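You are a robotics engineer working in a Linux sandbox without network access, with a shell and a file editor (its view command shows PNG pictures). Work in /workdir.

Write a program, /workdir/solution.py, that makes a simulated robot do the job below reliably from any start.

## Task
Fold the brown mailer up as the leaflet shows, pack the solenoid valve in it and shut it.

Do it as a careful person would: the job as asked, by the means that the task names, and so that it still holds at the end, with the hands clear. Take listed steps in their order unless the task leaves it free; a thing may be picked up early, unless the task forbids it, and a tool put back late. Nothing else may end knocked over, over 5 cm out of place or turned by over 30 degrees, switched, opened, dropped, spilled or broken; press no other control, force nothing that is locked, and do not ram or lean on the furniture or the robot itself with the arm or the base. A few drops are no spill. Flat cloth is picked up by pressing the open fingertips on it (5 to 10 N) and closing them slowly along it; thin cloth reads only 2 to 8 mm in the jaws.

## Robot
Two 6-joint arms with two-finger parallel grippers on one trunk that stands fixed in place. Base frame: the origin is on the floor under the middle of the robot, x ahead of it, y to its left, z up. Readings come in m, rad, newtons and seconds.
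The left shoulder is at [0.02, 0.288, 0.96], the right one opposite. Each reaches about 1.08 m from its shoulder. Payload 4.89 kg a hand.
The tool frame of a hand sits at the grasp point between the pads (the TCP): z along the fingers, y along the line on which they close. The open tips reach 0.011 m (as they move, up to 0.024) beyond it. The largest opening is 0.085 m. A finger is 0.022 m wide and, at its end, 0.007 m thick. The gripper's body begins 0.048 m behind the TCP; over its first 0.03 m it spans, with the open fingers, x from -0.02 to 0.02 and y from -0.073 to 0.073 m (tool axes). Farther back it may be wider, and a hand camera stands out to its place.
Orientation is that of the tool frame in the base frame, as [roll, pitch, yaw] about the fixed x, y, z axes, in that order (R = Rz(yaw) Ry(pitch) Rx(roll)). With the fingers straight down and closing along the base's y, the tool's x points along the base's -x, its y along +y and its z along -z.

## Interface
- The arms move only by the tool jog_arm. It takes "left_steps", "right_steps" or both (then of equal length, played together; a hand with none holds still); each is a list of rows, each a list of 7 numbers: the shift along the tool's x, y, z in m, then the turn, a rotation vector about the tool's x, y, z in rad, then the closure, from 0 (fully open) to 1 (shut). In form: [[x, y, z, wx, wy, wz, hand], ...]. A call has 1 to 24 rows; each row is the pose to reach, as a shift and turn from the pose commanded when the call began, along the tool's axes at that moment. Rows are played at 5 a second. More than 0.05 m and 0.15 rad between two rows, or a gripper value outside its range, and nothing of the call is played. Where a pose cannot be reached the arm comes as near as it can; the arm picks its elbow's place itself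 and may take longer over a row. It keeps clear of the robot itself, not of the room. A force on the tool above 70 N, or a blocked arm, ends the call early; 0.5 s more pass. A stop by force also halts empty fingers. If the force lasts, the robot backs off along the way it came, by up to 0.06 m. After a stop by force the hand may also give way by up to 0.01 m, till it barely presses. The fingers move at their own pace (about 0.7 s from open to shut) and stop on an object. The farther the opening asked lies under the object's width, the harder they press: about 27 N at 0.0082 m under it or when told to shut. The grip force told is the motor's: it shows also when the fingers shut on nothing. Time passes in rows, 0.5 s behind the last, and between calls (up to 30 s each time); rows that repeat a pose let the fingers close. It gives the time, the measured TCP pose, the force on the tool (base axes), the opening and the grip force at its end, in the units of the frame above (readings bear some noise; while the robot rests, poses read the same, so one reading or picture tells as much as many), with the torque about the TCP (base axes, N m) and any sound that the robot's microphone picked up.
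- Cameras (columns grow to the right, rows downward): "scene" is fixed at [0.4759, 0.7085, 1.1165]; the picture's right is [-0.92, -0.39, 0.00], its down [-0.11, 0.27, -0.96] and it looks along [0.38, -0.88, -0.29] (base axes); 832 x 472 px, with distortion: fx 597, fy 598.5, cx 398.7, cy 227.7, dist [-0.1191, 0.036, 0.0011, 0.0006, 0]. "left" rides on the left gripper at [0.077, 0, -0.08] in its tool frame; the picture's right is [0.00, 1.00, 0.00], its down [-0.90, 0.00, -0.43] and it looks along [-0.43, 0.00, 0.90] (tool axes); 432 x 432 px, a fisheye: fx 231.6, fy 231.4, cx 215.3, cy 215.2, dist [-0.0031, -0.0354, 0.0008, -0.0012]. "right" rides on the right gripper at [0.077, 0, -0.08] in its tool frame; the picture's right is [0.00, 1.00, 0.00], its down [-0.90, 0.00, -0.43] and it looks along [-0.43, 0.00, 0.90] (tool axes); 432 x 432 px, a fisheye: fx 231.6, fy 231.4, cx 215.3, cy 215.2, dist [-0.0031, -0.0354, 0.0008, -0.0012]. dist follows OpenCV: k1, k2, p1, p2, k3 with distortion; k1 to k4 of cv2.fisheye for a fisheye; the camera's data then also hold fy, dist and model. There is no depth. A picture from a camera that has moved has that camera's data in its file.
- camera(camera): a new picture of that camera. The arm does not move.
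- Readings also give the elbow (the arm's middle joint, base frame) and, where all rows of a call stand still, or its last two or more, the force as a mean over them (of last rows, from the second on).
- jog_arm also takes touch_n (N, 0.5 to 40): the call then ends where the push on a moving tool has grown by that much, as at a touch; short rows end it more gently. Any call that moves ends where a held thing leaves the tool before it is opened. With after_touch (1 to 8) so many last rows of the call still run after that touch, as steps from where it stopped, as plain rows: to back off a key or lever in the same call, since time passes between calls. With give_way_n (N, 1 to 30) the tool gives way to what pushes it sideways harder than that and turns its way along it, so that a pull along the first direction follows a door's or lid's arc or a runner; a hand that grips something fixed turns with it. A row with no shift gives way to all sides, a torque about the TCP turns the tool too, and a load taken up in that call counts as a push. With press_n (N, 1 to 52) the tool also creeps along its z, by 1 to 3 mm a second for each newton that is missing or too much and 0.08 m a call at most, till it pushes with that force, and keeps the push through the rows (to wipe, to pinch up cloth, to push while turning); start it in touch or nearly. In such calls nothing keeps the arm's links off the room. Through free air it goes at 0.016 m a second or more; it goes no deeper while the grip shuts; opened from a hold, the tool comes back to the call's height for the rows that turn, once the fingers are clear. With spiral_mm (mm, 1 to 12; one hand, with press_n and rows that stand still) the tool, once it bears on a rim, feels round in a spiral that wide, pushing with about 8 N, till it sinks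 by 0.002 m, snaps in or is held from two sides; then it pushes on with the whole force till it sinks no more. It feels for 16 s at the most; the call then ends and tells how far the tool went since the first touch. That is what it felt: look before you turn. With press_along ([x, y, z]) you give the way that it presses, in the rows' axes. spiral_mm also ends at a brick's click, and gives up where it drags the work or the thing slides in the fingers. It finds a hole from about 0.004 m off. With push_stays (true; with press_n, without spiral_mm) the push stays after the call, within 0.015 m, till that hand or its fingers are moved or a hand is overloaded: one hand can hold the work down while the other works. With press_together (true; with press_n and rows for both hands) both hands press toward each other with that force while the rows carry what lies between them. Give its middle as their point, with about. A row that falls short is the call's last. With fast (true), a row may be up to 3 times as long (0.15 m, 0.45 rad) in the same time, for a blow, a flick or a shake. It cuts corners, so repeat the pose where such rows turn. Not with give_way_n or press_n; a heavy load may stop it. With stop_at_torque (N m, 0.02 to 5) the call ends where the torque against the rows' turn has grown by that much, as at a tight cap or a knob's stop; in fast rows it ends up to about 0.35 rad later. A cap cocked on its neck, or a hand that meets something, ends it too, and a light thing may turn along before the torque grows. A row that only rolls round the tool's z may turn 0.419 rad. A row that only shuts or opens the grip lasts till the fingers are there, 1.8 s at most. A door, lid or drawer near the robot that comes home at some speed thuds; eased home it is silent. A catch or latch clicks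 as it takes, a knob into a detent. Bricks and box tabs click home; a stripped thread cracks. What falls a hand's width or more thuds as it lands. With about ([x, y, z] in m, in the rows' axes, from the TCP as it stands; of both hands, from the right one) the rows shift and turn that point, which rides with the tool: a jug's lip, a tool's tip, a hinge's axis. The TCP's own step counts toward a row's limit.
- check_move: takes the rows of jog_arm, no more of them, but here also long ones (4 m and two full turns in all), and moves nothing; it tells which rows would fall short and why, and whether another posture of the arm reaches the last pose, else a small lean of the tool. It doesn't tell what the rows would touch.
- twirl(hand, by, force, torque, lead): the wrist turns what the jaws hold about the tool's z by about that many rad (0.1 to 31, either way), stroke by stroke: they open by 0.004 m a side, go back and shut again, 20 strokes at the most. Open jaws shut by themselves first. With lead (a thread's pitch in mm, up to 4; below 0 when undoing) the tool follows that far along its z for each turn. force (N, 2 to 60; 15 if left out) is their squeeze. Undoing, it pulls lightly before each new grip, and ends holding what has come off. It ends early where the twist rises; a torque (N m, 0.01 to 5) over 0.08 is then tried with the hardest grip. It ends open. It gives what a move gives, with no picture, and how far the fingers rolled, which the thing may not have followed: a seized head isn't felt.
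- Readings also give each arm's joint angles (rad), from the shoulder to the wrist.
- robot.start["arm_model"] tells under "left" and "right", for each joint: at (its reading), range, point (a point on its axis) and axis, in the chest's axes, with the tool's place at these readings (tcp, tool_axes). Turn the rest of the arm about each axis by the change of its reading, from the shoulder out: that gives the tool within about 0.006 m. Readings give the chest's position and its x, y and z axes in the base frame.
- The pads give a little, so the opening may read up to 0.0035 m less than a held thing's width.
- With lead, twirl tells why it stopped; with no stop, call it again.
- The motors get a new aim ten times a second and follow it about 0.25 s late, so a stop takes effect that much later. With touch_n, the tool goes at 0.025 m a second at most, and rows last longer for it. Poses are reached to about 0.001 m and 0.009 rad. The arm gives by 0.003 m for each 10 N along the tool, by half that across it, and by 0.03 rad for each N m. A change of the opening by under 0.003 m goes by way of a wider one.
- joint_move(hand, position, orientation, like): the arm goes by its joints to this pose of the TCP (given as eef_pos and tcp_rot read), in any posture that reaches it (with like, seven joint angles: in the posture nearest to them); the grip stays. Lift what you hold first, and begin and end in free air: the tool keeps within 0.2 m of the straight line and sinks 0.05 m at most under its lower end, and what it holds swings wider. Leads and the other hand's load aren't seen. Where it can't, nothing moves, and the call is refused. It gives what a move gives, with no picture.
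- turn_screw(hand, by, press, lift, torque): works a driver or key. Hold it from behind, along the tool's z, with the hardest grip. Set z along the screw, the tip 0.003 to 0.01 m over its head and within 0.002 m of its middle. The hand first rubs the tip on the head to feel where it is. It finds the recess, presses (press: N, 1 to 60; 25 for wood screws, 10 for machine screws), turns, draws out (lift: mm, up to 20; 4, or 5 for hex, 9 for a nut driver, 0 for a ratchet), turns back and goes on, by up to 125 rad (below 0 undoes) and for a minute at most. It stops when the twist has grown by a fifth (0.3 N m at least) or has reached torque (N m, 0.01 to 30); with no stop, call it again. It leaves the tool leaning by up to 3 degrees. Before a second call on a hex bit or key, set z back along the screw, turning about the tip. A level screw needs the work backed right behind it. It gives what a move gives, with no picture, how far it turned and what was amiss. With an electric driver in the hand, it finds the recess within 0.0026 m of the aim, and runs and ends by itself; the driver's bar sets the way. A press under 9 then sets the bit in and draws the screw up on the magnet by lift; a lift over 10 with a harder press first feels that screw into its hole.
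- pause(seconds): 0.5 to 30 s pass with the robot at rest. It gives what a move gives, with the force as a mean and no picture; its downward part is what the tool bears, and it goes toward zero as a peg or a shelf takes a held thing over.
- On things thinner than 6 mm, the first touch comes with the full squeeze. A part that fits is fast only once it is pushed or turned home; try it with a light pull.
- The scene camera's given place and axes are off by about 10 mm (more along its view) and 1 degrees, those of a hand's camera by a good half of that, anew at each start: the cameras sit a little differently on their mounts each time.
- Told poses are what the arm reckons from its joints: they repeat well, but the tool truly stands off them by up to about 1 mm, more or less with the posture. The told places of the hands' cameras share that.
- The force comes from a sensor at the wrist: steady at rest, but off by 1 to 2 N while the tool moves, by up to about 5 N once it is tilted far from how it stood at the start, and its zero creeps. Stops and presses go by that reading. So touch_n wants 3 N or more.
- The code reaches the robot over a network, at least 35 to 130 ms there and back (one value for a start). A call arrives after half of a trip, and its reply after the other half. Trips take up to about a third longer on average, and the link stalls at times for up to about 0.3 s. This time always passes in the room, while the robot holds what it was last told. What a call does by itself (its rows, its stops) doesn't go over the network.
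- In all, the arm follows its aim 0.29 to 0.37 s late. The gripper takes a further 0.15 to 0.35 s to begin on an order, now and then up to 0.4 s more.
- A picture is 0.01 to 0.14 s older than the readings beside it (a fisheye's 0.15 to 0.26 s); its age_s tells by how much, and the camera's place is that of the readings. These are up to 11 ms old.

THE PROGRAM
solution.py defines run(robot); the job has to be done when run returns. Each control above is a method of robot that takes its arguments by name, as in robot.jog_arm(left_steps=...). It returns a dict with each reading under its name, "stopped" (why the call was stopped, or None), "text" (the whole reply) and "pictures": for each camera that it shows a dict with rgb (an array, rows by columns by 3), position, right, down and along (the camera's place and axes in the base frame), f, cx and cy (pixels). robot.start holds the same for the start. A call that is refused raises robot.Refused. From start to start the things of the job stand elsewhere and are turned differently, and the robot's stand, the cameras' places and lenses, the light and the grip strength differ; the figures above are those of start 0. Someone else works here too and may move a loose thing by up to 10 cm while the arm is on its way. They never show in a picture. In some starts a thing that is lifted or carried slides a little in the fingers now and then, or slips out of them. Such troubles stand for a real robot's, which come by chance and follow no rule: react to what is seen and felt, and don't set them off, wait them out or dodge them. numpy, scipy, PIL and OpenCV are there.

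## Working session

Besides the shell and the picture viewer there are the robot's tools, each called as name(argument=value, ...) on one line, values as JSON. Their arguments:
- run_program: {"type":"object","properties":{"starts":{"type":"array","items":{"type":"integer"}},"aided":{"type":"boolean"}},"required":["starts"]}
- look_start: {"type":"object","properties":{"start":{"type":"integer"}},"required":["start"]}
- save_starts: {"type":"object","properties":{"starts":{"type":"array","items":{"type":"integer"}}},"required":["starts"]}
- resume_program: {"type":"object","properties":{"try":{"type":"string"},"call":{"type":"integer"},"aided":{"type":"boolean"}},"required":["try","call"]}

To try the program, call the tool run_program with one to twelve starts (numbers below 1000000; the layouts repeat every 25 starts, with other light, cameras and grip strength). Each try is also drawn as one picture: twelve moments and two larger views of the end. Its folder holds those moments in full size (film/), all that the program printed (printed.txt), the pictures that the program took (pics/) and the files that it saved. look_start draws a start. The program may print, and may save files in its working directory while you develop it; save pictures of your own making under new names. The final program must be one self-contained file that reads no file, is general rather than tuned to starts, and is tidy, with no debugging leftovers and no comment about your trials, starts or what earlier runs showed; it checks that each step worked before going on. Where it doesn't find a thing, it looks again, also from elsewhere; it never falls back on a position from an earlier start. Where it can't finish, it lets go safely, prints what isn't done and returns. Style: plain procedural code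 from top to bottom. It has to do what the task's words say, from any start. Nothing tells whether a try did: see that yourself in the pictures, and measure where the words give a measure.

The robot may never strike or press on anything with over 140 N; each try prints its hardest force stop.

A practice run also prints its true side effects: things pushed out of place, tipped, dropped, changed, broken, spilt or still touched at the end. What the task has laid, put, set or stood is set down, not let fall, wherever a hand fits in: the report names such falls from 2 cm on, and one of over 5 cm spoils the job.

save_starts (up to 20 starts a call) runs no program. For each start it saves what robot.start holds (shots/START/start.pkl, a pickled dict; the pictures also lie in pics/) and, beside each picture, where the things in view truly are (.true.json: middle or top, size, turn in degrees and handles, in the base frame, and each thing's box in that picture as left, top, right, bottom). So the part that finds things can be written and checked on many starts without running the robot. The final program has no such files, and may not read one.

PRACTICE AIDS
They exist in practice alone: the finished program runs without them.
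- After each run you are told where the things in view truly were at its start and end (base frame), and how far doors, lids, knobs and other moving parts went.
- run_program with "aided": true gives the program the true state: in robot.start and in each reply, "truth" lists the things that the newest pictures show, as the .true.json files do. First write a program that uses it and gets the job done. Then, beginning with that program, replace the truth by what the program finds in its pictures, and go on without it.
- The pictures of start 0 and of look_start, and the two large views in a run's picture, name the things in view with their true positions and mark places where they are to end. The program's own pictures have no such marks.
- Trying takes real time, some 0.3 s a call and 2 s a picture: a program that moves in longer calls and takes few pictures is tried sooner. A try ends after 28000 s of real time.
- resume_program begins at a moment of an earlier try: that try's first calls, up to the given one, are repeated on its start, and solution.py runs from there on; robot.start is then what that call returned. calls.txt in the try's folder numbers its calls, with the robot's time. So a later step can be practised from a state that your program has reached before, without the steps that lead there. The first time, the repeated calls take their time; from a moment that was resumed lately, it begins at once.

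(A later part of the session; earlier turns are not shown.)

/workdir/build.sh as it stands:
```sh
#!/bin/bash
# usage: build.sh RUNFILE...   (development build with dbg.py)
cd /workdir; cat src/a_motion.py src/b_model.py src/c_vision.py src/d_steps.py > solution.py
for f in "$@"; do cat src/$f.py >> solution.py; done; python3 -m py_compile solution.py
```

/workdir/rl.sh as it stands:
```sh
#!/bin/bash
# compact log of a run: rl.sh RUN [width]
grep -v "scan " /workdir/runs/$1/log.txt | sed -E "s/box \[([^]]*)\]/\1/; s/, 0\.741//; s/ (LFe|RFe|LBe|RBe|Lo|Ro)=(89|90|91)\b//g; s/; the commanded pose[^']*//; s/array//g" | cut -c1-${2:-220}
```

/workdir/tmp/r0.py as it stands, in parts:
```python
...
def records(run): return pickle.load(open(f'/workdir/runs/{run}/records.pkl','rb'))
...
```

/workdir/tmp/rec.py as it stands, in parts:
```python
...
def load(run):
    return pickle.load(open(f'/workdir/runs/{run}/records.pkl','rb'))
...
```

```bash
cd /workdir && cat src/e_run.py src/dbg.py
```

```text
# ---------------------------------------------------------------- finding things

def overview(x, y, height, turn=0, apart=140, tilt=0):
    """Pictures from both hands, held over a place on the table."""
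    F = lying(min(x, 0.76), np.clip(y, -0.2, 0.2), -90)
    move(**{hand: tool(F, [SIGN[hand] * apart, 0, height], lean(turn - 90, tilt)) for hand in HANDS}, rest=1)
    return look()


def find_mailer(views):
    """Searches the whole table, from other places too if need be."""
    for x, y in ((0.72, 0), (0.68, -0.12), (0.68, 0.12), (None, None)):
        score, M = search_mailer(views, S.fold)
        M, _, counts = fit(views, M, S.fold, {})
        log('search %.2f' % score, counts)
        if score > 0.7 and sum(counts) > 80:
            return M
        if x is not None:
            views = overview(x, y, 290)
    raise Failed('the mailer is not to be seen')


def take_bearings():
    """Finds the blank and the table's edge; the blank's outline also tells how the cameras sit on the hands."""
    views = [as_view(hand, S.last['pictures'][hand]) for hand in HANDS]
    for _ in range(3):
        M = find_mailer(views)
        x, y, _ = to_base(M, MIDDLE)
        S.views = overview(x, y, 70, 0, 110, 20) + overview(x, y, 170, -75) + overview(x, y, 170, 75) + overview(x, y, 270)
        S.mailer, _, counts = fit(S.views, M, {}, {}, calibrate=True)
        S.edge, views = table_edge(S.views), S.views[-2:]
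        compare('bearings', counts, S.edge)
        if sorted(counts)[2] > 70 and S.edge is not None:
            return
    raise Failed('the blank and the edge of the table could not be measured')


def seek_valve(views):
    """The valve's frame; where the pictures do not show it, the right hand looks along the table."""
    for x, y in ((0.74, -0.36), (0.88, -0.36), (0.74, -0.52), (0.74, -0.18), (None, None)):
        V = find_valve(views)
        if V is not None:
            return V
        if x is not None:
            move(right=tool(lying(x, y, -90), [0, 0, 260], lean(-90, 10), 62), rest=1)
            views = look(['right'])
    raise Failed('the valve is not to be seen')


def survey(expected, station=lookout, hands=HANDS):
    """Measures where the mailer lies and how far the parts in `expected` are folded."""
    for _ in range(3):
        move(**{hand: station(S.mailer, hand) for hand in hands}, rest=1)
        S.views = look(hands)
        guess = {**S.fold, **expected}
        slack = {name: 8 if name in expected else 4 for name in guess}
        M, fold, counts = fit(S.views, S.mailer, guess, slack)
        for name in expected:
            scores = {angle: agreement(S.views, M, {**fold, name: angle}) for angle in range(0, 125, 5)}
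            best = max(scores, key=scores.get)
            log('   scan', name, round(fold[name]), best, scores[best] - agreement(S.views, M, fold))
            if scores[best] > agreement(S.views, M, fold) + 250:
                M, fold, counts = fit(S.views, M, {**fold, name: best}, slack)
        if sum(counts) > 80 and gap(M, S.mailer)[0] < 0.012:
            S.mailer = M
            S.fold.update({name: fold[name] for name in expected})
            compare('survey', counts, expected)
            return
        S.mailer = M if sum(counts) > 80 else find_mailer(S.views)
    raise Failed('the mailer could not be measured')


# ---------------------------------------------------------------- the job

AT_EDGE, CLEAR_OF_EDGE = 0.030, 0.078


def withdraw():
    """Sets down what is carried, opens the fingers a little and lifts both hands clear."""
    for hand in HANDS:
        resync(hand)
    if S.carrying:
        move(right=raised(S.aim['right'], -tip_height('right')), touch_n=8, carrying=True)
        S.carrying = False
    move(**{hand: opened(S.aim[hand], min(opening(hand) + 20, OPENING)) for hand in HANDS}, rest=4)
    move(**{hand: drawn(S.aim[hand], 50) for hand in HANDS}, rest=2)
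    for hand in HANDS:
        resync(hand)
    move(**{hand: raised(S.aim[hand], max(0, 230 - tip_height(hand))) for hand in HANDS})


def attempt(action, *arguments):
    """Whether an action went well; where an arm is stopped on the way, the hands are lifted clear."""
    try:
        return action(*arguments) is not False
    except Failed:
        withdraw()
        return False


def sweep(M, goal):
    """Points that the blank's rim passes on its way to the goal."""
    rim = np.vstack([part.rim for part in MAILER.values()])[::4] - MIDDLE
    start, end = (T @ frame(p=np.divide(MIDDLE, 1000)) for T in (M, goal))
    return np.vstack([to_base(between(start, end, t), rim) for t in np.linspace(0, 1, 20)])


def move_valve_aside():
    """Sets the valve down on a free spot if it lies in the blank's way."""
    swept = sweep(S.mailer, lying(S.edge + AT_EDGE, 0, -90))
    room = lambda point: np.linalg.norm(swept[:, :2] - point[:2], axis=1).min()
    patch = table_grid(span(0, 0.06, 0.015), span(0, 0.06, 0.015), 0)
    free = lambda point: np.any([seen_at(view, patch + [*point, 0]) == TOP for view in S.views], 0).all()
    spots = [np.array([x, y]) for x in S.edge + np.arange(0.10, 0.25, 0.03) for y in np.arange(-0.34, -0.62, -0.02)]
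    spots = [spot for spot in spots if room(spot) > 0.11 and free(spot)]
    views = S.views
    for _ in range(4):
        V = seek_valve(views)
        log('valve room %.3f' % room(V[:2, 3]), len(spots))
        if room(V[:2, 3]) > 0.075 or not spots:
            return
        G = lying(*min(spots, key=lambda spot: np.linalg.norm(spot - [S.edge + 0.14, -0.34])), -90)
        move(left=raised(lookout(lying(S.edge + 0.1, 0.1, -90), 'left'), 80))
        grip = pick_valve(V)
        if grip and put_valve(grip, G, [], 0):
            return
        views = look(['right'])
    raise Failed('the valve could not be moved out of the way')


def bring_blank_to_edge():
    goal = lying(S.edge + AT_EDGE, 0, -90)
    for _ in range(20):
        views = overview(*to_base(S.mailer, MIDDLE)[:2], 200)
        S.mailer = M = find_mailer(views)
        compare('slide')
        if abs(M[0, 3] - goal[0, 3]) < 0.003 and abs(M[1, 3]) < 0.015 and abs(wrap(yaw_of(M) + 90)) < 1.6:
            return
        shift, turn = next_stroke(M, goal)
        attempt(stroke, M, shift, turn)
        S.mailer = frame(p=shift) @ M
    raise Failed('the blank does not slide to the edge')


def shift_mailer(from_edge):
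    """Keeps the middle of the base at that distance from the table's edge."""
    if max(S.fold.values(), default=0) < 15 and abs(wrap(yaw_of(S.mailer) + 90)) > 5:
        bring_blank_to_edge()
    for _ in range(5):
        x, y = S.edge + from_edge - S.mailer[0, 3], -S.mailer[1, 3]
        if abs(x) < 0.008 and abs(y) < 0.04:
            return
        shift = np.array([x, y * (abs(y) > 0.02), 0])
        attempt(drag, S.mailer, shift)
        S.mailer = frame(p=shift) @ S.mailer
        survey({})
    raise Failed('the mailer does not slide into place')


def fold_step(action, hands, expected, short, at_edge=False, station=lookout):
    """Repeats an action until it tells of no fault and the folds are seen within `short` degrees of the expected ones."""
    for _ in range(3):
        if at_edge:
            shift_mailer(AT_EDGE)
        sound = attempt(action, S.mailer, *hands)
        survey(expected, station)
        if sound and all(S.fold[name] > angle - short for name, angle in expected.items()):
            return
    raise Failed('it did not stay folded: ' + ', '.join(expected))


def valve_is_inside():
    """Looks into the box for the valve's grey coil."""
    move(right=tool(S.mailer, [0, 15, 130], lean(-90, 22), 62), rest=1)
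    inside = to_base(S.mailer, np.moveaxis(np.mgrid[-80:81:2, -46:47:2, 28:29], 0, -1)[:, :, 0])
    area = 4 * (seen_at(look(['right'])[0], inside) == GREY).sum()
    log('coil area', area)
    return area > 250


def bring_valve(V):
    """Carries the valve low over the table and wide of the standing lid, then over the right wall into the box."""
    behind = min(to_local(S.mailer, V[:3, 3])[1], 150)
    grip = pick_valve(V)
    if grip and carry_valve(grip, S.mailer, [(285, behind, 15), (240, 0, 15)]):
        survey({}, hands=['left'])
        put_valve(grip, S.mailer, [(215, 0, 15), (155, 0, 78), (0, 0, 78)], THICK)


def pack_valve():
    shift_mailer(CLEAR_OF_EDGE)
    for _ in range(5):
        attempt(bring_valve, seek_valve(S.views))
        survey({})
        if valve_is_inside():
            return
    raise Failed('the valve did not get into the box')


def run(robot):
    S.robot, S.last, S.clicks, S.carrying, S.fold = robot, robot.start, 0, False, {}
    S.aim = {hand: (measured(hand), 1 - opening(hand) / OPENING) for hand in HANDS}
    S.mounts = {hand: np.zeros(6) for hand in HANDS}
    to_do = ['folding the mailer up', 'packing the valve', 'shutting the lid']
    try:
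        take_bearings()
        move_valve_aside()
        bring_blank_to_edge()
        fold_step(fold_back_wall, [], {'back wall': 75}, 13, at_edge=True)
        fold_step(fold_front_wall, [], {'front wall': 76}, 13, at_edge=True)
        for hand in HANDS:
            fold_step(fold_ears, [hand], {hand + ' front ear': 89, hand + ' back ear': 89}, 18)
        for hand in HANDS:
            fold_step(raise_side, [hand], {hand + ' outer wall': 46}, 10, at_edge=True)
        for hand in HANDS:
            fold_step(roll_side, [hand], {hand + ' outer wall': 90, hand + ' wall top': 90, hand + ' inner wall': 90, 'front wall': 88, 'back wall': 88}, 25)
        to_do.pop(0)
        pack_valve()
        to_do.pop(0)
        for hand in HANDS:
            fold_step(fold_wing, [hand], {hand + ' wing': 93}, 12)
        fold_step(crease_flap, [], {'lid': 24, 'tuck flap': 54}, 14)
        fold_step(shut_lid, [], {'lid': 91, 'tuck flap': 90}, 8, station=low_lookout)
        print('The mailer is folded, packed and shut.')
    except (Failed, robot.Refused) as trouble:
        print(f'Not done: {", ".join(to_do)} ({trouble}).')
    try:
        withdraw()
    except (Failed, robot.Refused) as trouble:
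        print(f'The hands could not be lifted clear ({trouble}).')


import pickle
SHORT = {'front wall': 'F', 'back wall': 'B', 'lid': 'lid', 'tuck flap': 'tuck', 'left front ear': 'LFe', 'right front ear': 'RFe', 'left back ear': 'LBe', 'right back ear': 'RBe',
         'left outer wall': 'Lo', 'left wall top': 'Lt', 'left inner wall': 'Li', 'right outer wall': 'Ro', 'right wall top': 'Rt', 'right inner wall': 'Ri', 'left lid wing': 'Lw', 'right lid wing': 'Rw'}
D = SimpleNamespace(calls=0, truth={}, records=[], last_look=-9)


def log(*a):
    with open('log.txt', 'a') as f:
        print(*a, file=f)


def take_truth(r):
    for t in r.get('truth', []):
        D.truth[t['name']] = t


def note():
    D.calls += 1
    D.truth = {}
    take_truth(S.last)
    extra = [l for l in S.last['text'].split('\n') if not l.startswith(('stops so far', 'clock', 'chest', 'left_', 'right_', 'left joints', 'right joints'))]
    if extra:
        log('   !', D.calls, [e[:110] for e in extra], *([h[0], np.round(S.last[h + '_ft_force']), np.round(S.last[h + '_torque'], 1)] for h in HANDS if S.last['stopped']))


def true_frame():
    t = D.truth
    m = t['brown mailer']
    yaw = np.radians(m['yaw'])
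    c = np.array(m['centre'])
    num = 0j
    for name, p in {'left outer wall': -93.2, 'right outer wall': 93.2, 'front wall': -54j, 'back wall': 54j}.items():
        if 'brown mailer ' + name in t:
            d = np.array(t['brown mailer ' + name]['pivot']) - c
            num += complex(d[0], d[1]) * np.conj(p)
    if num != 0:
        yaw += 0.5 * np.angle(num * np.exp(-1j * yaw))
    return lying(c[0], c[1], np.degrees(yaw))


def show(label, M=None):
    t = D.truth
    s = f"[{D.calls} {S.last.get('clock', 0):.0f}s] {label}:"
    if 'brown mailer' in t:
        m = t['brown mailer']
        s += f" box {m['centre']} y{m['yaw']:.0f}" + (f" t{m['tilt']}" if m['tilt'] else '')
    s += ' ' + ' '.join(f"{k}={t['brown mailer ' + n]['now']:.0f}" for n, k in SHORT.items() if 'brown mailer ' + n in t and abs(t['brown mailer ' + n]['now']) > 2.5)
    if M is not None and 'solenoid valve' in t and label in ('gripped', 'touched', 'set down', 'shut'):
        v = t['solenoid valve']
        s += ' VALVE %s t%s' % (np.round(to_local(M, v['centre'])).tolist(), v['tilt'])
    if M is not None:
        for h in HANDS:
            tip = to_local(M, to_base(measured(h), UP * tip_reach(opening(h))))
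            F = M[:3, :3].T @ np.array(S.last.get(h + '_mean force', S.last[h + '_ft_force']))
            if tip[2] < 155:
                s += ' | %s %.0f,%.0f,%.1f F%.0f,%.0f,%.0f w%.0f' % (h[0], *tip, *F, opening(h))
    log(s)


def keep(hand, reply):
    D.calls += 1
    if D.last_look != D.calls - 1:
        D.truth = {}
    D.last_look = D.calls
    take_truth(reply)
    D.records.append(dict(call=D.calls, hand=hand, last={k: v for k, v in S.last.items() if k != 'pictures'}, truth=reply.get('truth'), pic=reply['pictures'][hand],
                          fold=dict(S.fold), mailer=getattr(S, 'mailer', None), edge=getattr(S, 'edge', None), mounts=dict(S.mounts)))


def compare(label, *more):
    s = f"[{D.calls} {S.last.get('clock', 0):.0f}s] == {label} at {S.mailer[0, 3] - S.edge if S.edge else 0:.3f},{S.mailer[1, 3]:.3f},{yaw_of(S.mailer):.1f}"
    if 'brown mailer' in D.truth:
        T = true_frame()
        s += ' err %.1f,%.1f,%.1f' % (*to_local(T, S.mailer[:3, 3])[:2], wrap(yaw_of(S.mailer) - yaw_of(T)))
    for n, a in S.fold.items():
        k = n.replace(' wing', ' lid wing')
        t = D.truth.get('brown mailer ' + k)
        if more and isinstance(more[-1], dict) and n in more[-1] or t and abs(t['now'] - a) > 6:
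            s += f" {SHORT[k]}={a:.0f}" + (f"/{t['now']:.0f}" if t else '')
    log(s, *[m for m in more if not isinstance(m, dict)])


_run = run


def run(robot):
    try:
        _run(robot)
    finally:
        pickle.dump(D.records, open('records.pkl', 'wb'))
```

```bash
cd /workdir && for k in 9 0 1 3 6 8 10 12 13 17; do echo "=== $k"; ./rl.sh 045_start$k 200 | grep -E "VALVE|coil|!|valve" ; done
```

```text
=== 9
valve score 0.85
valve room 0.109 9
   ! 122 ['heard: click, click']
   ! 139 ['heard: click, click']
valve score 0.34
valve score 0.44
valve score 0.89
valve score 0.95
valve score 0.81
[165 312s] gripped: 0.651, 0.008 y-90 F=88 B=87 Lt=94 Li=85 Rt=94 Ri=85 VALVE [0.0, -4.0, 13.0] t0 | r -0,11,6.8 F-1,-1,0 w30
[171 323s] set down: 0.651, 0.008 y-90 F=88 B=87 Lt=94 Li=85 Rt=94 Ri=85 VALVE [-1.0, 4.0, 16.0] t0 | r -1,-11,9.6 F-0,1,4 w30
coil area 632
[217 431s] shut: 0.651, 0.009 y-89 F=88 B=91 lid=91 tuck=89 Lt=94 Li=85 Rt=94 Ri=86 Lw=93 Rw=95 VALVE [-1.0, 1.0, 16.0] t0 | l -0,64,42.8 F2,0,0 w0 | r 0,-36,55.1 F1,-1,12 w44
=== 0
valve score 0.93
valve room 0.035 44
valve score 0.88
[18 28s] gripped: 0.759, 0.009 y-111  VALVE [-1.0, 1.0, 14.0] t0 | r 0,11,6.6 F-0,-1,-0 w34
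[21 34s] set down: 0.759, 0.009 y-111  VALVE [1.0, 2.0, 13.0] t0 | r 0,11,6.7 F-0,-0,2 w34
   ! 126 ['heard: click, click']
   ! 143 ['heard: click, click']
valve score 0.92
valve score 0.93
[162 325s] gripped: 0.653, 0.009 y-89 F=88 B=86 Lt=94 Li=85 VALVE [0.0, 1.0, 13.0] t0 | r -0,11,7.0 F-0,-0,0 w34
[168 334s] set down: 0.654, 0.009 y-89 F=88 B=86 Lt=94 Li=85 Rt=93 Ri=86 VALVE [-0.0, 1.0, 16.0] t0 | r -0,11,9.8 F1,-2,5 w34
coil area 568
[214 445s] shut: 0.653, 0.01 y-89 F=88 B=91 lid=91 tuck=88 Lt=94 Li=85 Rt=93 Ri=87 Lw=95 Rw=94 VALVE [-0.0, -2.0, 16.0] t0 | l 0,64,43.5 F0,-0,-1 w0 | r 0,-36,55.3 F1,-2,12 w45
=== 1
valve score 0.95
valve room 0.125 10
   ! 114 ['heard: click, click']
   ! 131 ['heard: click, click']
valve score 0.87
valve score 0.81
[150 310s] gripped: 0.705, 0.005 y-91 F=88 B=87 Lt=94 Li=86 Rt=91 VALVE [-1.0, -3.0, 14.0] t0 | r -0,11,5.6 F-1,0,-0 w30
[156 321s] set down: 0.705, 0.005 y-91 F=88 B=87 Lt=94 Li=86 Rt=91 Ri=88 VALVE [0.0, 3.0, 16.0] t0 | r 0,-11,8.3 F2,-0,1 w30
coil area 584
[202 432s] shut: 0.703, 0.004 y-90 F=88 B=91 lid=91 tuck=88 Lt=94 Li=86 Rt=91 Ri=88 Lw=95 Rw=94 VALVE [-0.0, -1.0, 16.0] t0 | l -0,64,43.6 F-1,1,1 w0 | r -0,-35,54.5 F-0,0,12 w45
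=== 3
valve score 0.94
valve room 0.130 37
   ! 121 ['heard: click, click']
   ! 138 ['heard: click, click']
valve score 0.86
valve score 0.80
[157 309s] gripped: 0.702, 0.012 y-90 F=89 B=84 Lt=88 Li=91 VALVE [1.0, -3.0, 13.0] t0 | r 1,12,6.1 F-0,-0,1 w30
[163 320s] set down: 0.702, 0.012 y-90 F=89 B=84 Lt=88 Li=91 Rt=87 Ri=92 VALVE [1.0, 3.0, 16.0] t0 | r 0,-11,8.9 F-1,2,2 w30
coil area 768
[209 428s] shut: 0.692, 0.012 y-89 F=89 B=91 lid=91 tuck=88 Lt=88 Li=91 Rt=87 Ri=92 Lw=95 Rw=94 VALVE [0.0, -2.0, 16.0] t0 | l -0,64,42.3 F1,-2,-1 w0 | r -0,-36,54.5 F1,-1,11 w45
=== 6
valve score 0.87
valve room 0.118 40
   ! 18 ['stopped in row 7 (left hand): the force on the tool passed its limit at 70 N (the readings are from after the '] ['l', ([ 1.,  2., -0.]), ([-0.2,  0.1, -0.1])] ['r', ([-1.,  1., -0.]), ([-0.
   ! 118 ['heard: click, click']
   ! 135 ['heard: click, click']
valve score 0.35
valve score 0.38
valve score 0.88
valve score 0.81
[158 304s] gripped: 0.652, 0.004 y-92 F=88 B=87 Lt=94 Li=85 VALVE [-0.0, -2.0, 14.0] t0 | r -0,10,7.1 F0,0,0 w30
[164 315s] set down: 0.652, 0.004 y-92 F=88 B=87 Lt=94 Li=85 Rt=93 Ri=86 VALVE [0.0, 2.0, 16.0] t0 | r 0,-10,9.9 F0,-0,2 w30
coil area 700
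   ! 208 ['stopped in row 4 (right hand): the held thing left the tool'] ['l', ([ 0.,  2., -2.]), ([-0.4,  0. ,  0. ])] ['r', ([-0.,  0.,  1.]), ([-0.,  0.,  0.])]
[211 423s] shut: 0.654, 0.006 y-91 F=88 B=91 lid=91 tuck=89 Lt=94 Li=86 Rt=93 Ri=87 Lw=94 Rw=94 VALVE [-1.0, -2.0, 16.0] t0 | l -0,64,43.9 F-2,0,-1 w0 | r 0,-36,55.3 F1,-2,12 w44
=== 8
valve score 0.96
valve room 0.065 39
valve score 0.82
[18 27s] gripped: 0.751, 0.125 y-102  VALVE [0.0, -2.0, 13.0] t0 | r 0,11,6.0 F0,-1,1 w30
[21 31s] set down: 0.751, 0.125 y-102  VALVE [0.0, 2.0, 13.0] t0 | r -0,-11,5.7 F-0,0,3 w30
   ! 125 ['heard: click, click']
   ! 142 ['heard: click, click']
valve score 0.80
valve score 0.82
[161 313s] gripped: 0.706, 0.01 y-93 F=89 B=88 Lt=92 Li=87 VALVE [-0.0, -2.0, 13.0] t0 | r 0,11,6.4 F0,0,1 w30
[167 323s] set down: 0.706, 0.01 y-93 F=89 B=88 Lt=92 Li=87 Rt=90 Ri=89 VALVE [-0.0, 3.0, 16.0] t0 | r -0,-10,9.3 F-0,1,3 w30
coil area 620
[213 431s] shut: 0.705, 0.011 y-92 F=89 B=91 lid=91 tuck=88 Lt=92 Li=87 Rt=90 Ri=89 Lw=95 Rw=94 VALVE [-1.0, 0.0, 16.0] t0 | l -0,63,43.0 F-0,2,-1 w0 | r 0,-36,54.4 F2,-1,12 w45
   ! 214 ['stopped in row 3 (right hand): the held thing left the tool'] ['l', ([ 2.,  0., -2.]), ([-0.1,  0.4, -0.2])] ['r', ([ 1., -0., -0.]), ([0.1, 0.2, 0. ])]
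=== 10
valve score 0.92
valve room 0.044 10
valve score 0.39
valve score 0.82
valve room 0.075 10
   ! 127 ['heard: click, click']
   ! 144 ['heard: click, click']
valve score 0.34
valve score 0.84
valve score 0.81
[165 320s] gripped: 0.657, 0.011 y-89 F=88 B=87 Lt=95 Li=85 Rt=85 VALVE [-0.0, -2.0, 14.0] t0 | r -0,11,6.9 F-0,-1,0 w30
[171 330s] set down: 0.657, 0.011 y-89 F=88 B=87 Lt=95 Li=85 Rt=85 Ri=94 VALVE [0.0, 3.0, 16.0] t0 | r 0,-11,9.9 F1,-0,4 w30
coil area 624
[217 439s] shut: 0.656, 0.012 y-89 F=89 B=91 lid=91 tuck=88 Lt=94 Li=85 Rt=85 Ri=94 Lw=94 Rw=94 VALVE [-0.0, -1.0, 16.0] t0 | l -1,64,43.1 F0,-1,-0 w0 | r -0,-36,54.7 F2,-2,12 w45
=== 12
valve score 0.95
valve room 0.042 37
valve score 0.54
valve score 0.90
[21 32s] gripped: 0.741, 0.023 y-53  VALVE [-0.0, 2.0, 13.0] t0 | r 0,11,6.3 F-0,-0,1 w34
[24 38s] set down: 0.741, 0.023 y-53  VALVE [-1.0, 1.0, 13.0] t0 | r -1,11,6.4 F1,-1,2 w34
   ! 128 ['heard: click, click']
   ! 145 ['heard: click, click']
valve score 0.88
valve score 0.93
[164 319s] gripped: 0.659, 0.007, 0.742 y-92 F=90 B=87 Lt=95 Li=85 VALVE [0.0, 0.0, 13.0] t0 | r 0,9,8.2 F-0,-0,-0 w34
[170 328s] set down: 0.659, 0.007 y-92 F=90 B=87 Lt=95 Li=85 Rt=86 Ri=93 VALVE [1.0, 2.0, 16.0] t0 | r -0,11,11.4 F1,-2,5 w34
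coil area 544
[216 436s] shut: 0.662, 0.007 y-92 F=90 B=90 lid=92 tuck=87 Lt=94 Li=86 Rt=86 Ri=93 Lw=94 Rw=95 VALVE [-0.0, -1.0, 16.0] t0 | l -1,65,43.2 F2,4,1 w0 | r 0,-35,54.8 F1,-0,11 w45
   ! 217 ['stopped in row 3 (right hand): the held thing left the tool'] ['l', ([ 3., -2.,  0.]), ([ 0.3,  0.3, -0.3])] ['r', ([0., 0., 0.]), ([-0.,  0.,  0.])]
=== 13
valve score 0.95
valve room 0.031 40
valve score 0.81
[18 27s] gripped: 0.775, 0.063 y-61  VALVE [0.0, -3.0, 13.0] t0 | r 0,11,5.7 F-1,0,3 w30
[21 32s] set down: 0.775, 0.063 y-61  VALVE [-1.0, 3.0, 14.0] t0 | r -0,-11,6.0 F0,1,4 w30
   ! 133 ['heard: click, click']
   ! 150 ['heard: click, click']
valve score 0.85
valve score 0.83
[169 324s] gripped: 0.653, 0.007 y-91 F=89 B=87 Lt=94 Li=85 VALVE [-0.0, -3.0, 14.0] t0 | r -0,12,5.9 F-1,-1,2 w30
[175 333s] set down: 0.653, 0.007 y-91 F=89 B=87 Lt=94 Li=85 Rt=90 Ri=90 VALVE [-0.0, 5.0, 16.0] t0 | r -0,-10,9.0 F2,0,4 w30
coil area 712
[221 439s] shut: 0.65, 0.008 y-92 F=89 B=91 lid=91 tuck=88 Lt=94 Li=85 Rt=90 Ri=90 Lw=95 Rw=94 VALVE [-1.0, 0.0, 16.0] t0 | l 1,63,43.4 F1,-1,-2 w0 | r 0,-36,54.4 F2,-1,11 w45
   ! 222 ['stopped in row 3 (right hand): the held thing left the tool'] ['l', ([-1., -1., -1.]), ([-0.1,  0. ,  0. ])] ['r', ([ 2., -1.,  0.]), ([ 0.2,  0.2, -0. ])]
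=== 17
valve score 0.93
valve room 0.041 33
valve score 0.82
[18 27s] gripped: 0.768, -0.116 y-131  VALVE [1.0, -2.0, 14.0] t0 | r -0,11,5.6 F-1,0,1 w30
[21 31s] set down: 0.768, -0.116 y-131  VALVE [-1.0, 2.0, 14.0] t0 | r -0,-11,5.9 F-1,-0,2 w30
   ! 125 ['heard: click, click']
   ! 142 ['heard: click, click']
valve score 0.35
valve score 0.96
valve score 0.82
[163 315s] gripped: 0.654, 0.013, 0.742 y-89 F=89 B=87 Lt=95 Li=85 Rt=86 Ri=93 VALVE [-0.0, -1.0, 13.0] t0 | r -0,11,6.2 F-0,0,1 w30
[169 325s] set down: 0.654, 0.013 y-89 F=89 B=87 Lt=95 Li=85 Rt=86 Ri=93 VALVE [-0.0, 1.0, 16.0] t0 | r -0,-11,8.9 F0,-1,3 w30
coil area 552
[215 433s] shut: 0.655, 0.014 y-87 F=88 B=91 lid=91 tuck=88 Lt=94 Li=85 Rt=86 Ri=93 Lw=94 Rw=95 VALVE [-1.0, -2.0, 16.0] t0 | l -1,64,43.0 F-1,0,0 w0 | r -0,-35,55.1 F2,-1,12 w44
```

```bash
cd /workdir && ./rl.sh 045_start6 220 | head -40; echo; cat runs/045_start6/calls.txt | sed -n 14,24p | cut -c1-400; ls runs/045_start6; cat runs/045_start6/printed.txt
```

```text
search 1.18 [192, 189]
[12 15s] == bearings at 0.147,0.037,-63.2 err 0.5,0.6,-0.2 [177, 188, 157, 188, 271, 192, 326, 365] 0.5805000000000002
valve score 0.87
valve room 0.118 40
search 1.77 [292, 314]
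[15 18s] == slide at 0.147,0.037,-63.2 err 0.0,0.3,-0.2
   ! 18 ['stopped in row 7 (left hand): the force on the tool passed its limit at 70 N (the readings are from after the '] ['l', ([ 1.,  2., -0.]), ([-0.2,  0.1, -0.1])] ['r', ([-1.,  1., -0.]), ([-0.1, -0.1, -0. ])]
search 1.72 [197, 209]
[24 32s] == slide at 0.070,0.018,-85.2 err 1.1,0.3,-0.2
[27 39s] dragged: 0.61, -0.002 y-91  | l -57,11,6.0 F-5,4,13 w0 | r 101,-18,5.7 F-2,4,11 w0
search 1.82 [187, 185]
[31 42s] == slide at 0.029,-0.002,-91.4 err 0.4,0.1,-0.3
[33 48s] seesaw: 0.606, -0.002, 0.749 y-91 t16  | l -109,228,16.0 F-2,1,-3 w0 | r -0,-79,-4.0 F-1,-0,2 w0
[35 52s] under: 0.607, -0.003, 0.744 y-92 t4 B=3 | l -66,228,13.2 F-2,0,-3 w0 | r 0,10,14.7 F-1,-1,4 w0
[38 63s] back: 0.607, -0.002 y-92 B=135 | l -67,26,37.4 F-1,6,1 w0 | r 0,10,11.7 F2,-1,25 w0
[44 72s] == survey at 0.027,-0.003,-91.8 err 0.8,0.2,0.0 B=76 [119, 135]
[48 85s] front: 0.609, -0.002 y-92 F=134 B=74 | l -40,-24,33.1 F-3,-1,3 w0 | r 33,20,4.4 F-0,-4,30 w0
[54 95s] == survey at 0.028,-0.003,-92.6 err 0.5,0.8,-0.3 F=78 [119, 138]
[58 108s] ear: 0.609, -0.002 y-92 F=77 B=68 LBe=153 | l -62,35,24.6 F-2,0,-0 w0 | r 34,5,4.5 F0,-5,25 w0
[61 121s] ear: 0.609, -0.002 y-92 F=71 B=68 LFe=157 LBe=88 | l -62,-35,23.9 F-0,0,-0 w0 | r 33,6,4.8 F1,-3,25 w0
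[67 128s] == survey at 0.029,-0.002,-92.6 err 0.3,0.2,-0.3/91 LBe=94/88 [147, 122]
[71 143s] ear: 0.608, -0.002 y-92 F=73 B=67 LBe=88 RBe=153 | l -33,6,4.7 F-1,-0,25 w0 | r 63,37,24.2 F-1,-1,1 w0
[74 154s] ear: 0.608, -0.002 y-92 F=73 B=67 RFe=155 LBe=88 | l -33,6,4.8 F-1,0,25 w0 | r 64,-35,24.4 F-0,1,-0 w0
[80 161s] == survey at 0.028,-0.002,-91.9 err 1.0,0.2,-0.1 LBe=94/88/90 RBe=93/89 [153, 156]
[84 175s] side: 0.609, -0.002 y-94 F=75 B=67 RFe=88 LBe=88 Lo=88 | l -110,-35,47.7 F-5,3,-2 w0 | r 33,7,4.6 F-2,-1,24 w0
[90 183s] == survey at 0.028,-0.003,-93.8 err 1.1,0.6,0.0 LBe=94/88 Lo=47/47 [143, 168]
[94 196s] side: 0.609, -0.002 y-92 F=75 B=67 RFe=88 LBe=88 Lo=47 Ro=86 | l -32,7,4.9 F-2,-1,25 w0 | r 109,-36,47.2 F0,-1,1 w0
[100 203s] == survey at 0.028,-0.002,-91.8 err 1.2,0.6,0.1 LBe=94/88 Ro=46/46 [168, 165]
[106 216s] ears held: 0.61, -0.002 y-91 F=93 B=92 lid=-11 Ro=46 | r 90,1,36.5 F0,-2,15 w22
[112 227s] eased: 0.61, -0.002, 0.742 y-91 F=88 Lt=22 Li=13 Ro=46 | l -95,0,75.6 F-5,1,0 w48 | r 90,1,39.0 F0,-0,3 w20
[113 230s] rolled: 0.61, -0.005 y-91 F=88 RBe=92 Lt=99 Li=34 Ro=46 | l -73,-0,24.8 F-0,1,3 w48 | r 90,0,40.4 F-0,-1,4 w20
[114 233s] squeezed: 0.61, -0.003 y-91 F=88 RFe=88 Lt=74 Li=106 Ro=46 | l -89,-0,14.4 F-4,-1,8 w10 | r 90,0,40.7 F0,-0,5 w20
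[116 237s] released: 0.61, -0.003 y-91 F=88 RFe=88 Lt=78 Li=101 Ro=46 | l -83,-0,93.0 F-1,0,-0 w0 | r 90,0,40.8 F0,-0,5 w20
   ! 118 ['heard: click, click']
[119 242s] roof: 0.61, -0.003 y-91 F=88 RFe=88 Lt=95 Li=86 Ro=46 | l -82,0,57.0 F-1,-0,19 w0 | r 90,0,40.8 F-0,0,4 w20
[125 250s] == survey at 0.031,-0.003,-91.4 err -0.0,1.6,-0.4 B=87 F=89/90 Lt=80/94 Li=93/85 [159, 184]
[129 260s] eased: 0.61, 0.001, 0.742 y-91 Lt=95 Li=84 Rt=18 Ri=13 | l -83,0,53.9 F-1,-4,25 w0 | r 94,0,75.4 F2,-0,1 w48
[130 263s] rolled: 0.61, 0.001 y-91 F=88 Lt=95 Li=84 Rt=99 Ri=35 | l -83,0,54.0 F-1,-4,25 w0 | r 72,0,24.2 F-1,-0,2 w48
[131 267s] squeezed: 0.61, 0.0 y-91 F=88 Lt=95 Li=85 Rt=71 Ri=109 | l -81,0,54.3 F1,-3,24 w0 | r 87,0,14.9 F-3,0,7 w9
[133 270s] released: 0.61, 0.0, 0.742 y-91 t1 Lt=95 Li=85 Rt=77 Ri=102 | l -82,1,54.1 F-1,-3,24 w0 | r 82,-1,93.5 F-0,-1,-0 w0

14 18.4 s camera
15 18.5 s camera
16 21.3 s jog_arm
17 22.8 s jog_arm
18 24.7 s jog_arm
19 26.8 s jog_arm
20 28.3 s jog_arm
21 30.0 s jog_arm
22 32.0 s jog_arm
23 32.1 s camera
24 32.2 s camera
calls.txt
film
film.png
log.txt
pics
printed.txt
records.pkl
solution.py
The mailer is folded, packed and shut.
```

```bash
cd /workdir && ./rl.sh 045_start12 240 | tail -62
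```

```text
search 1.73 [291, 321]
[29 45s] == slide at 0.160,0.022,-52.5 err 0.9,0.1,0.4
[32 51s] dragged: 0.64, -0.005 y-86  | l -48,-9,7.0 F-5,3,15 w0 | r -16,-168,6.6 F2,2,13 w0
search 1.79 [215, 196]
[36 55s] == slide at 0.058,-0.005,-85.9 err -0.5,0.6,0.1
[39 62s] dragged: 0.61, 0.001 y-92  | l -85,26,6.5 F0,4,12 w0 | r 74,1,6.2 F2,4,13 w0
search 1.85 [205, 186]
[43 65s] == slide at 0.028,0.001,-91.4 err -0.3,0.4,0.3
[45 71s] seesaw: 0.606, 0.001, 0.749 y-91 t16  | l -110,229,16.1 F1,4,2 w0 | r -0,-80,-3.4 F1,-1,-0 w0
[47 75s] under: 0.607, 0.001, 0.743 y-92 t4 B=3 | l -67,228,13.0 F1,3,1 w0 | r 0,10,15.2 F1,-2,1 w0
[50 86s] back: 0.607, 0.001 y-92 B=135 | l -67,26,36.7 F0,8,3 w0 | r 0,10,12.5 F3,-2,26 w0
[56 95s] == survey at 0.026,0.001,-91.6 err 0.1,0.7,0.2 B=77 [125, 143]
[60 109s] front: 0.609, 0.002 y-92 F=136 B=74 | l -40,-23,33.0 F-2,-8,5 w0 | r 33,20,5.3 F1,-4,30 w0
[66 118s] == survey at 0.028,0.001,-92.4 err -0.2,1.1,0.3 F=74 [120, 142]
[70 133s] ear: 0.609, 0.002 y-93 F=78 B=66 LBe=154 | l -63,37,23.1 F-1,-2,-1 w0 | r 32,5,5.3 F1,-5,25 w0
[73 144s] ear: 0.609, 0.002 y-93 F=74 B=66 LFe=157 | l -64,-34,23.2 F-0,1,0 w0 | r 32,6,5.4 F2,-4,25 w0
[79 151s] == survey at 0.028,0.001,-92.3 err 0.3,1.4,0.6/91 LBe=94/90 [160, 133]
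[83 166s] ear: 0.608, 0.001 y-92 F=75 B=68 RBe=154 | l -34,7,5.3 F-1,-0,24 w0 | r 63,36,23.8 F1,-1,-0 w0
[86 177s] ear: 0.608, 0.001 y-92 F=75 B=68 RFe=157 | l -34,7,5.3 F1,1,25 w0 | r 63,-35,23.7 F1,-0,1 w0
[92 183s] == survey at 0.027,0.001,-91.6 err 0.1,1.2,0.3/91 RBe=92/89 [155, 158]
[96 196s] side: 0.608, 0.001 y-93 F=76 B=68 Lo=87 | l -109,-35,46.9 F-3,-2,-1 w0 | r 33,7,5.2 F1,-0,25 w0
[102 203s] == survey at 0.027,0.000,-93.3 err 0.8,1.4,-0.1 Lo=47/47 [143, 173]
[106 216s] side: 0.607, 0.001 y-92 F=76 B=67 LFe=88 Lo=46 Ro=85 | l -33,7,5.4 F0,0,25 w0 | r 110,-35,46.8 F2,-1,-2 w0
[112 223s] == survey at 0.026,0.001,-92.1 err 0.4,0.8,0.0 Ro=46/46 [155, 167]
[118 236s] ears held: 0.608, 0.0 y-92 F=93 B=90 lid=-9 Ro=46 | r 90,2,38.2 F1,-2,15 w20
[122 246s] eased: 0.608, -0.002 y-91 F=89 Lt=23 Li=11 Ro=45 | l -94,-0,75.5 F-0,2,2 w48 | r 90,1,39.8 F-0,-1,3 w20
[123 248s] rolled: 0.608, -0.003 y-91 F=89 RBe=92 Lt=99 Li=35 Ro=45 | l -72,0,24.4 F0,-0,1 w48 | r 90,1,40.0 F-1,-1,4 w20
[124 252s] squeezed: 0.609, -0.001 y-92 F=90 Lt=71 Li=109 Ro=45 | l -88,-0,13.6 F-1,-3,5 w9 | r 90,1,40.3 F0,-0,5 w20
[126 256s] released: 0.609, -0.001 y-92 F=90 Lt=77 Li=102 Ro=45 | l -83,0,93.7 F1,-0,-0 w0 | r 90,1,40.3 F0,-0,5 w20
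   ! 128 ['heard: click, click']
[129 261s] roof: 0.609, -0.001 y-92 F=90 Lt=95 Li=86 Ro=45 | l -82,0,57.2 F2,-1,19 w0 | r 90,1,40.4 F-1,-0,4 w20
[135 268s] == survey at 0.028,-0.001,-91.3 err -0.2,0.8,0.5 B=86 F=89/90 Lt=76/94 Li=94/85 [142, 179]
[139 279s] eased: 0.609, 0.004, 0.742 y-92 F=90 Lt=95 Li=85 Rt=18 Ri=12 | l -82,-0,54.3 F1,-3,24 w0 | r 94,0,75.3 F3,0,2 w48
[140 282s] rolled: 0.609, 0.004 y-92 F=90 Lt=95 Li=85 Rt=99 Ri=36 | l -82,-0,54.3 F1,-2,24 w0 | r 72,-0,24.1 F-0,-1,3 w48
[141 285s] squeezed: 0.609, 0.003 y-92 F=90 Lt=95 Li=86 Rt=74 Ri=106 | l -82,0,54.4 F3,-2,24 w0 | r 86,-0,15.1 F-8,-2,6 w10
[143 289s] released: 0.609, 0.003, 0.742 y-92 F=90 Lt=95 Li=85 Rt=79 Ri=100 | l -82,0,54.3 F1,-2,24 w0 | r 83,-0,93.8 F0,-1,0 w0
   ! 145 ['heard: click, click']
[146 294s] roof: 0.609, 0.003 y-92 F=90 Lt=95 Li=85 Rt=86 Ri=93 | l -82,0,54.3 F1,-2,25 w0 | r 82,-0,59.7 F-0,-6,20 w0
[152 300s] == survey at 0.028,0.004,-91.5 err 0.0,0.1,0.4 B=86 F=91/90 Lt=76/95 Li=94/85 Rt=91/86 Ri=90/93 [156, 188]
[154 304s] pressed: 0.609, 0.004 y-92 F=90 B=87 Lt=95 Li=85 Rt=86 Ri=93 | r -1,5,5.7 F2,-3,10 w0
[155 306s] dragged: 0.659, 0.007 y-92 F=90 B=87 Lt=95 Li=85 Rt=86 Ri=93 | r -2,65,5.9 F-1,-4,10 w0
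[159 310s] == survey at 0.078,0.007,-92.0 err 0.2,0.8,0.1 Lt=76/95 Li=94/85 [290, 321]
valve score 0.88
valve score 0.93
[164 319s] gripped: 0.659, 0.007, 0.742 y-92 F=90 B=87 Lt=95 Li=85 VALVE [0.0, 0.0, 13.0] t0 | r 0,9,8.2 F-0,-0,-0 w34
[168 323s] == survey at 0.078,0.007,-92.1 err 0.2,0.5,0.0 Lt=76/95 Li=94/85 [283]
[170 328s] set down: 0.659, 0.007 y-92 F=90 B=87 Lt=95 Li=85 Rt=86 Ri=93 VALVE [1.0, 2.0, 16.0] t0 | r -0,11,11.4 F1,-2,5 w34
[175 335s] == survey at 0.078,0.007,-92.1 err -0.2,0.8,-0.0 Lt=76/94 Li=94/86 [285, 313]
coil area 544
[179 344s] pinched: 0.658, 0.006, 0.742 y-92 B=87 lid=3 Lt=94 Li=86 Rt=86 Ri=93 | l -114,87,116.6 F2,3,1 w0 | r 35,56,144.0 F-0,-1,1 w3
[181 352s] wing: 0.658, 0.006, 0.742 y-92 F=90 B=87 lid=3 Lt=94 Li=86 Rt=86 Lw=163 | l -52,37,117.1 F-3,-3,-1 w0 | r 35,56,144.3 F2,1,0 w3
[186 360s] == survey at 0.077,0.006,-91.7 err 0.6,0.8,0.2 Lt=76/94 Li=94/86 Lw=98/94 [328, 299]
[188 367s] pinched: 0.657, 0.007, 0.742 y-92 B=87 lid=4 Lt=94 Li=86 Rt=86 Ri=93 Lw=94 | l -34,56,148.6 F1,2,-0 w3 | r 115,86,112.7 F0,-0,1 w0
[190 375s] wing: 0.656, 0.007, 0.742 y-92 F=90 B=87 lid=3 Lt=94 Rt=86 Ri=93 Lw=94 Rw=164 | l -34,56,148.7 F-1,3,0 w3 | r 52,37,112.7 F2,-2,-1 w0
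[195 383s] == survey at 0.076,0.006,-91.7 err 0.6,0.4,0.3 Lt=76/94 Li=94/86 Rw=98/95 [325, 343]
[198 392s] flap pinched: 0.657, 0.007 y-92 F=90 B=87 lid=5 Lt=94 Li=86 Rt=86 Lw=94 Rw=95 | l -89,-25,58.3 F1,-3,20 w0
[200 398s] flap: 0.658, 0.007 y-92 F=90 B=85 tuck=97 Lt=94 Li=86 Rt=86 Lw=94 Rw=95 | l -88,-24,58.5 F1,-1,19 w0
[210 414s] == survey at 0.082,0.006,-91.9 err 0.5,0.9,0.2 Lt=76/94 Li=94/86 lid=27 tuck=50/50 [397, 413]
[213 426s] tucked: 0.663, 0.007 y-92 F=90 B=90 lid=72 tuck=106 Lt=94 Li=86 Rt=86 Lw=94 Rw=95 | l -1,66,43.6 F2,6,1 w0 | r -0,-27,72.9 F1,-5,1 w45
[216 436s] shut: 0.662, 0.007 y-92 F=90 B=90 lid=92 tuck=87 Lt=94 Li=86 Rt=86 Ri=93 Lw=94 Rw=95 VALVE [-0.0, -1.0, 16.0] t0 | l -1,65,43.2 F2,4,1 w0 | r 0,-35,54.8 F1,-0,11 w45
   ! 217 ['stopped in row 3 (right hand): the held thing left the tool'] ['l', ([ 3., -2.,  0.]), ([ 0.3,  0.3, -0.3])] ['r', ([0., 0., 0.]), ([-0.,  0.,  0.])]
[223 451s] == survey at 0.080,0.006,-91.7 err 0.6,0.6,0.1 Lt=76/94 Li=94/86 lid=90 tuck=90 [366, 374]
```

View /workdir/runs/045_start12/film.png

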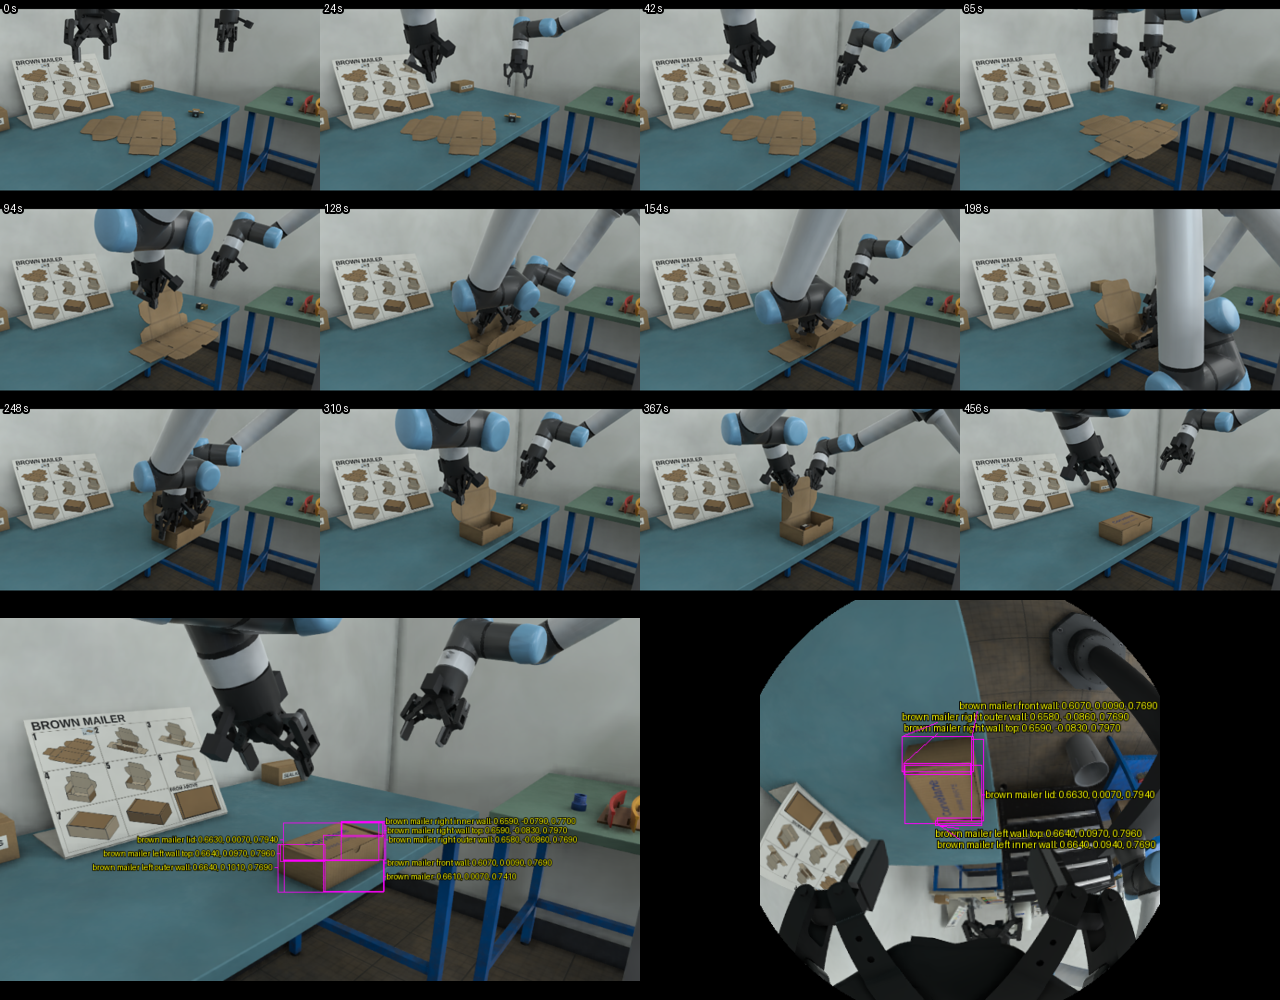

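```bash
cd /workdir && ls runs/045_start12/film runs/045_start12/pics | tail -50; cat tmp/rec.py; cat res.py
```

```text
115_left.json
115_left.png
116_right.json
116_right.png
127_left.json
127_left.png
128_right.json
128_right.png
139_left.json
139_left.png
140_right.json
140_right.png
165_left.json
165_left.png
166_right.json
166_right.png
184_left.json
184_left.png
185_right.json
185_right.png
192_left.json
192_left.png
193_right.json
193_right.png
195_right.json
195_right.png
202_left.json
202_left.png
209_left.json
209_left.png
210_right.json
210_right.png
212_right.json
212_right.png
221_left.json
221_left.png
222_right.json
222_right.png
231_left.json
231_left.png
232_right.json
232_right.png
248_left.json
248_left.png
249_right.json
249_right.png
262_left.json
262_left.png
263_right.json
263_right.png
import pickle, numpy as np, cv2, sys
for f in ('a_motion','b_model','c_vision','d_steps','e_run','dbg'): exec(open(f'/workdir/src/{f}.py').read())
def log(*a): print(*a)
def load(run):
    return pickle.load(open(f'/workdir/runs/{run}/records.pkl','rb'))
def view_of(r):
    S.last=r['last']; S.mounts=r['mounts']; S.edge=r['edge']
    v=as_view(r['hand'],r['pic']); v.rgb=r['pic']['rgb']; return v
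def truth_of(rs):
    D.truth={}
    for r in rs: take_truth({'truth':r['truth'] or []})
    fold={n.replace('lid wing','wing'):D.truth['brown mailer '+n]['now'] for n in SHORT if 'brown mailer '+n in D.truth}
    return true_frame(),fold
def overlay(v,M,fold,k=2,match=True):
    im=cv2.resize(v.rgb,None,fx=k,fy=k,interpolation=cv2.INTER_CUBIC)
    fr=part_frames(M,fold); m=covered(v,fr)
    for c in cv2.findContours(m,cv2.RETR_LIST,cv2.CHAIN_APPROX_NONE)[0]:
        for p in c[::4,0]: cv2.circle(im,(int(p[0]*k+k/2),int(p[1]*k+k/2)),0,(255,255,0),-1)
    if match:
        for name,pts,n,f in outline_matches(v,fr,5):
            for p in f: cv2.circle(im,(int(p[0]*k+k/2),int(p[1]*k+k/2)),1,(255,0,0) if name in('lid','tuck flap') else (0,0,255),-1)
    return im
def save(name,ims): cv2.imwrite('/workdir/tmp/'+name,cv2.cvtColor(np.hstack(ims),cv2.COLOR_RGB2BGR))
#!/usr/bin/env python3
# usage: res.py RUN CALL < steps   builds solution.py that resumes with the state of RUN just after CALL
import sys, pickle, subprocess, textwrap, numpy as np, glob
run, call = sys.argv[1], int(sys.argv[2])
recs = pickle.load(open(f'/workdir/runs/{run}/records.pkl', 'rb'))
r = next((r for r in recs if r['call'] > call), recs[-1])
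body = sys.stdin.read()
src = f'''

def run(robot):
    S.robot, S.clicks, S.carrying, S.fold = robot, 0, False, { {k: round(float(v), 1) for k, v in r['fold'].items()} }
    D.calls = {call}
    wait(0.5)
    S.aim = {{hand: (measured(hand), 1 if opening(hand) < 1 else 1 - opening(hand) / OPENING) for hand in HANDS}}
    S.mounts = {{h: np.array(v) for h, v in { {h: np.round(v, 3).tolist() for h, v in r['mounts'].items()} }.items()}}
    S.mailer, S.edge, S.views = np.array({r['mailer'].tolist()}), {r['edge']}, []
    try:
{textwrap.indent(body, ' ' * 8)}
        print('finished')
    except (Failed, robot.Refused) as trouble:
        print('Not done', trouble)
'''
open('/workdir/src/r.py', 'w').write(src)
subprocess.run(['./build.sh', 'e_run', 'r', 'dbg'], cwd='/workdir')
```

```bash
cd /workdir && grep -ho "passed its limit at [0-9]* N" runs/*/log.txt | sort | uniq -c; grep -l "passed its limit" runs/*/log.txt | tr '\n' ' '; python3 - <<'E'
import pickle
rs=pickle.load(open('/workdir/runs/045_start6/records.pkl','rb'))
for r in rs:
    if 20<r['call']<26: print(r['last']['text'][-600:]); break
E
```

```text
     23 passed its limit at 70 N
runs/010_start7/log.txt runs/036_start5/log.txt runs/038_start5/log.txt runs/040_start15/log.txt runs/041_start15/log.txt runs/044_start23/log.txt runs/045_start6/log.txt bow: [0.2329, 0.3719, 1.3449]
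right_eef_pos: [0.661, -0.1371, 0.9652]
right_tcp_rot: [3.138, 0.002, 3.142]
right_ft_force: [-0.2, 0.3, 0.0]
right_torque: [-0.04, -0.04, 0.01]
right_width: 0.0
right_grasp_force: 26.1
right_joint angles: [0.236, 0.445, 0.0, 1.484, 1.929, 1.567, 0.237]
right_elbow: [0.236, -0.3708, 1.3439]
left joints allow a turn about the tool's z of: [3.142, -2.793]
right joints allow a turn about the tool's z of: [2.793, -3.142]
chest position: [0.0001, -0.0001, 0.9599]
chest axes: [[1.0, 0.0, 0.0001], [0.0, 1.0, 0.0], [-0.0001, 0.0, 1.0]]
stops so far: 1, the hardest at 70 N
```

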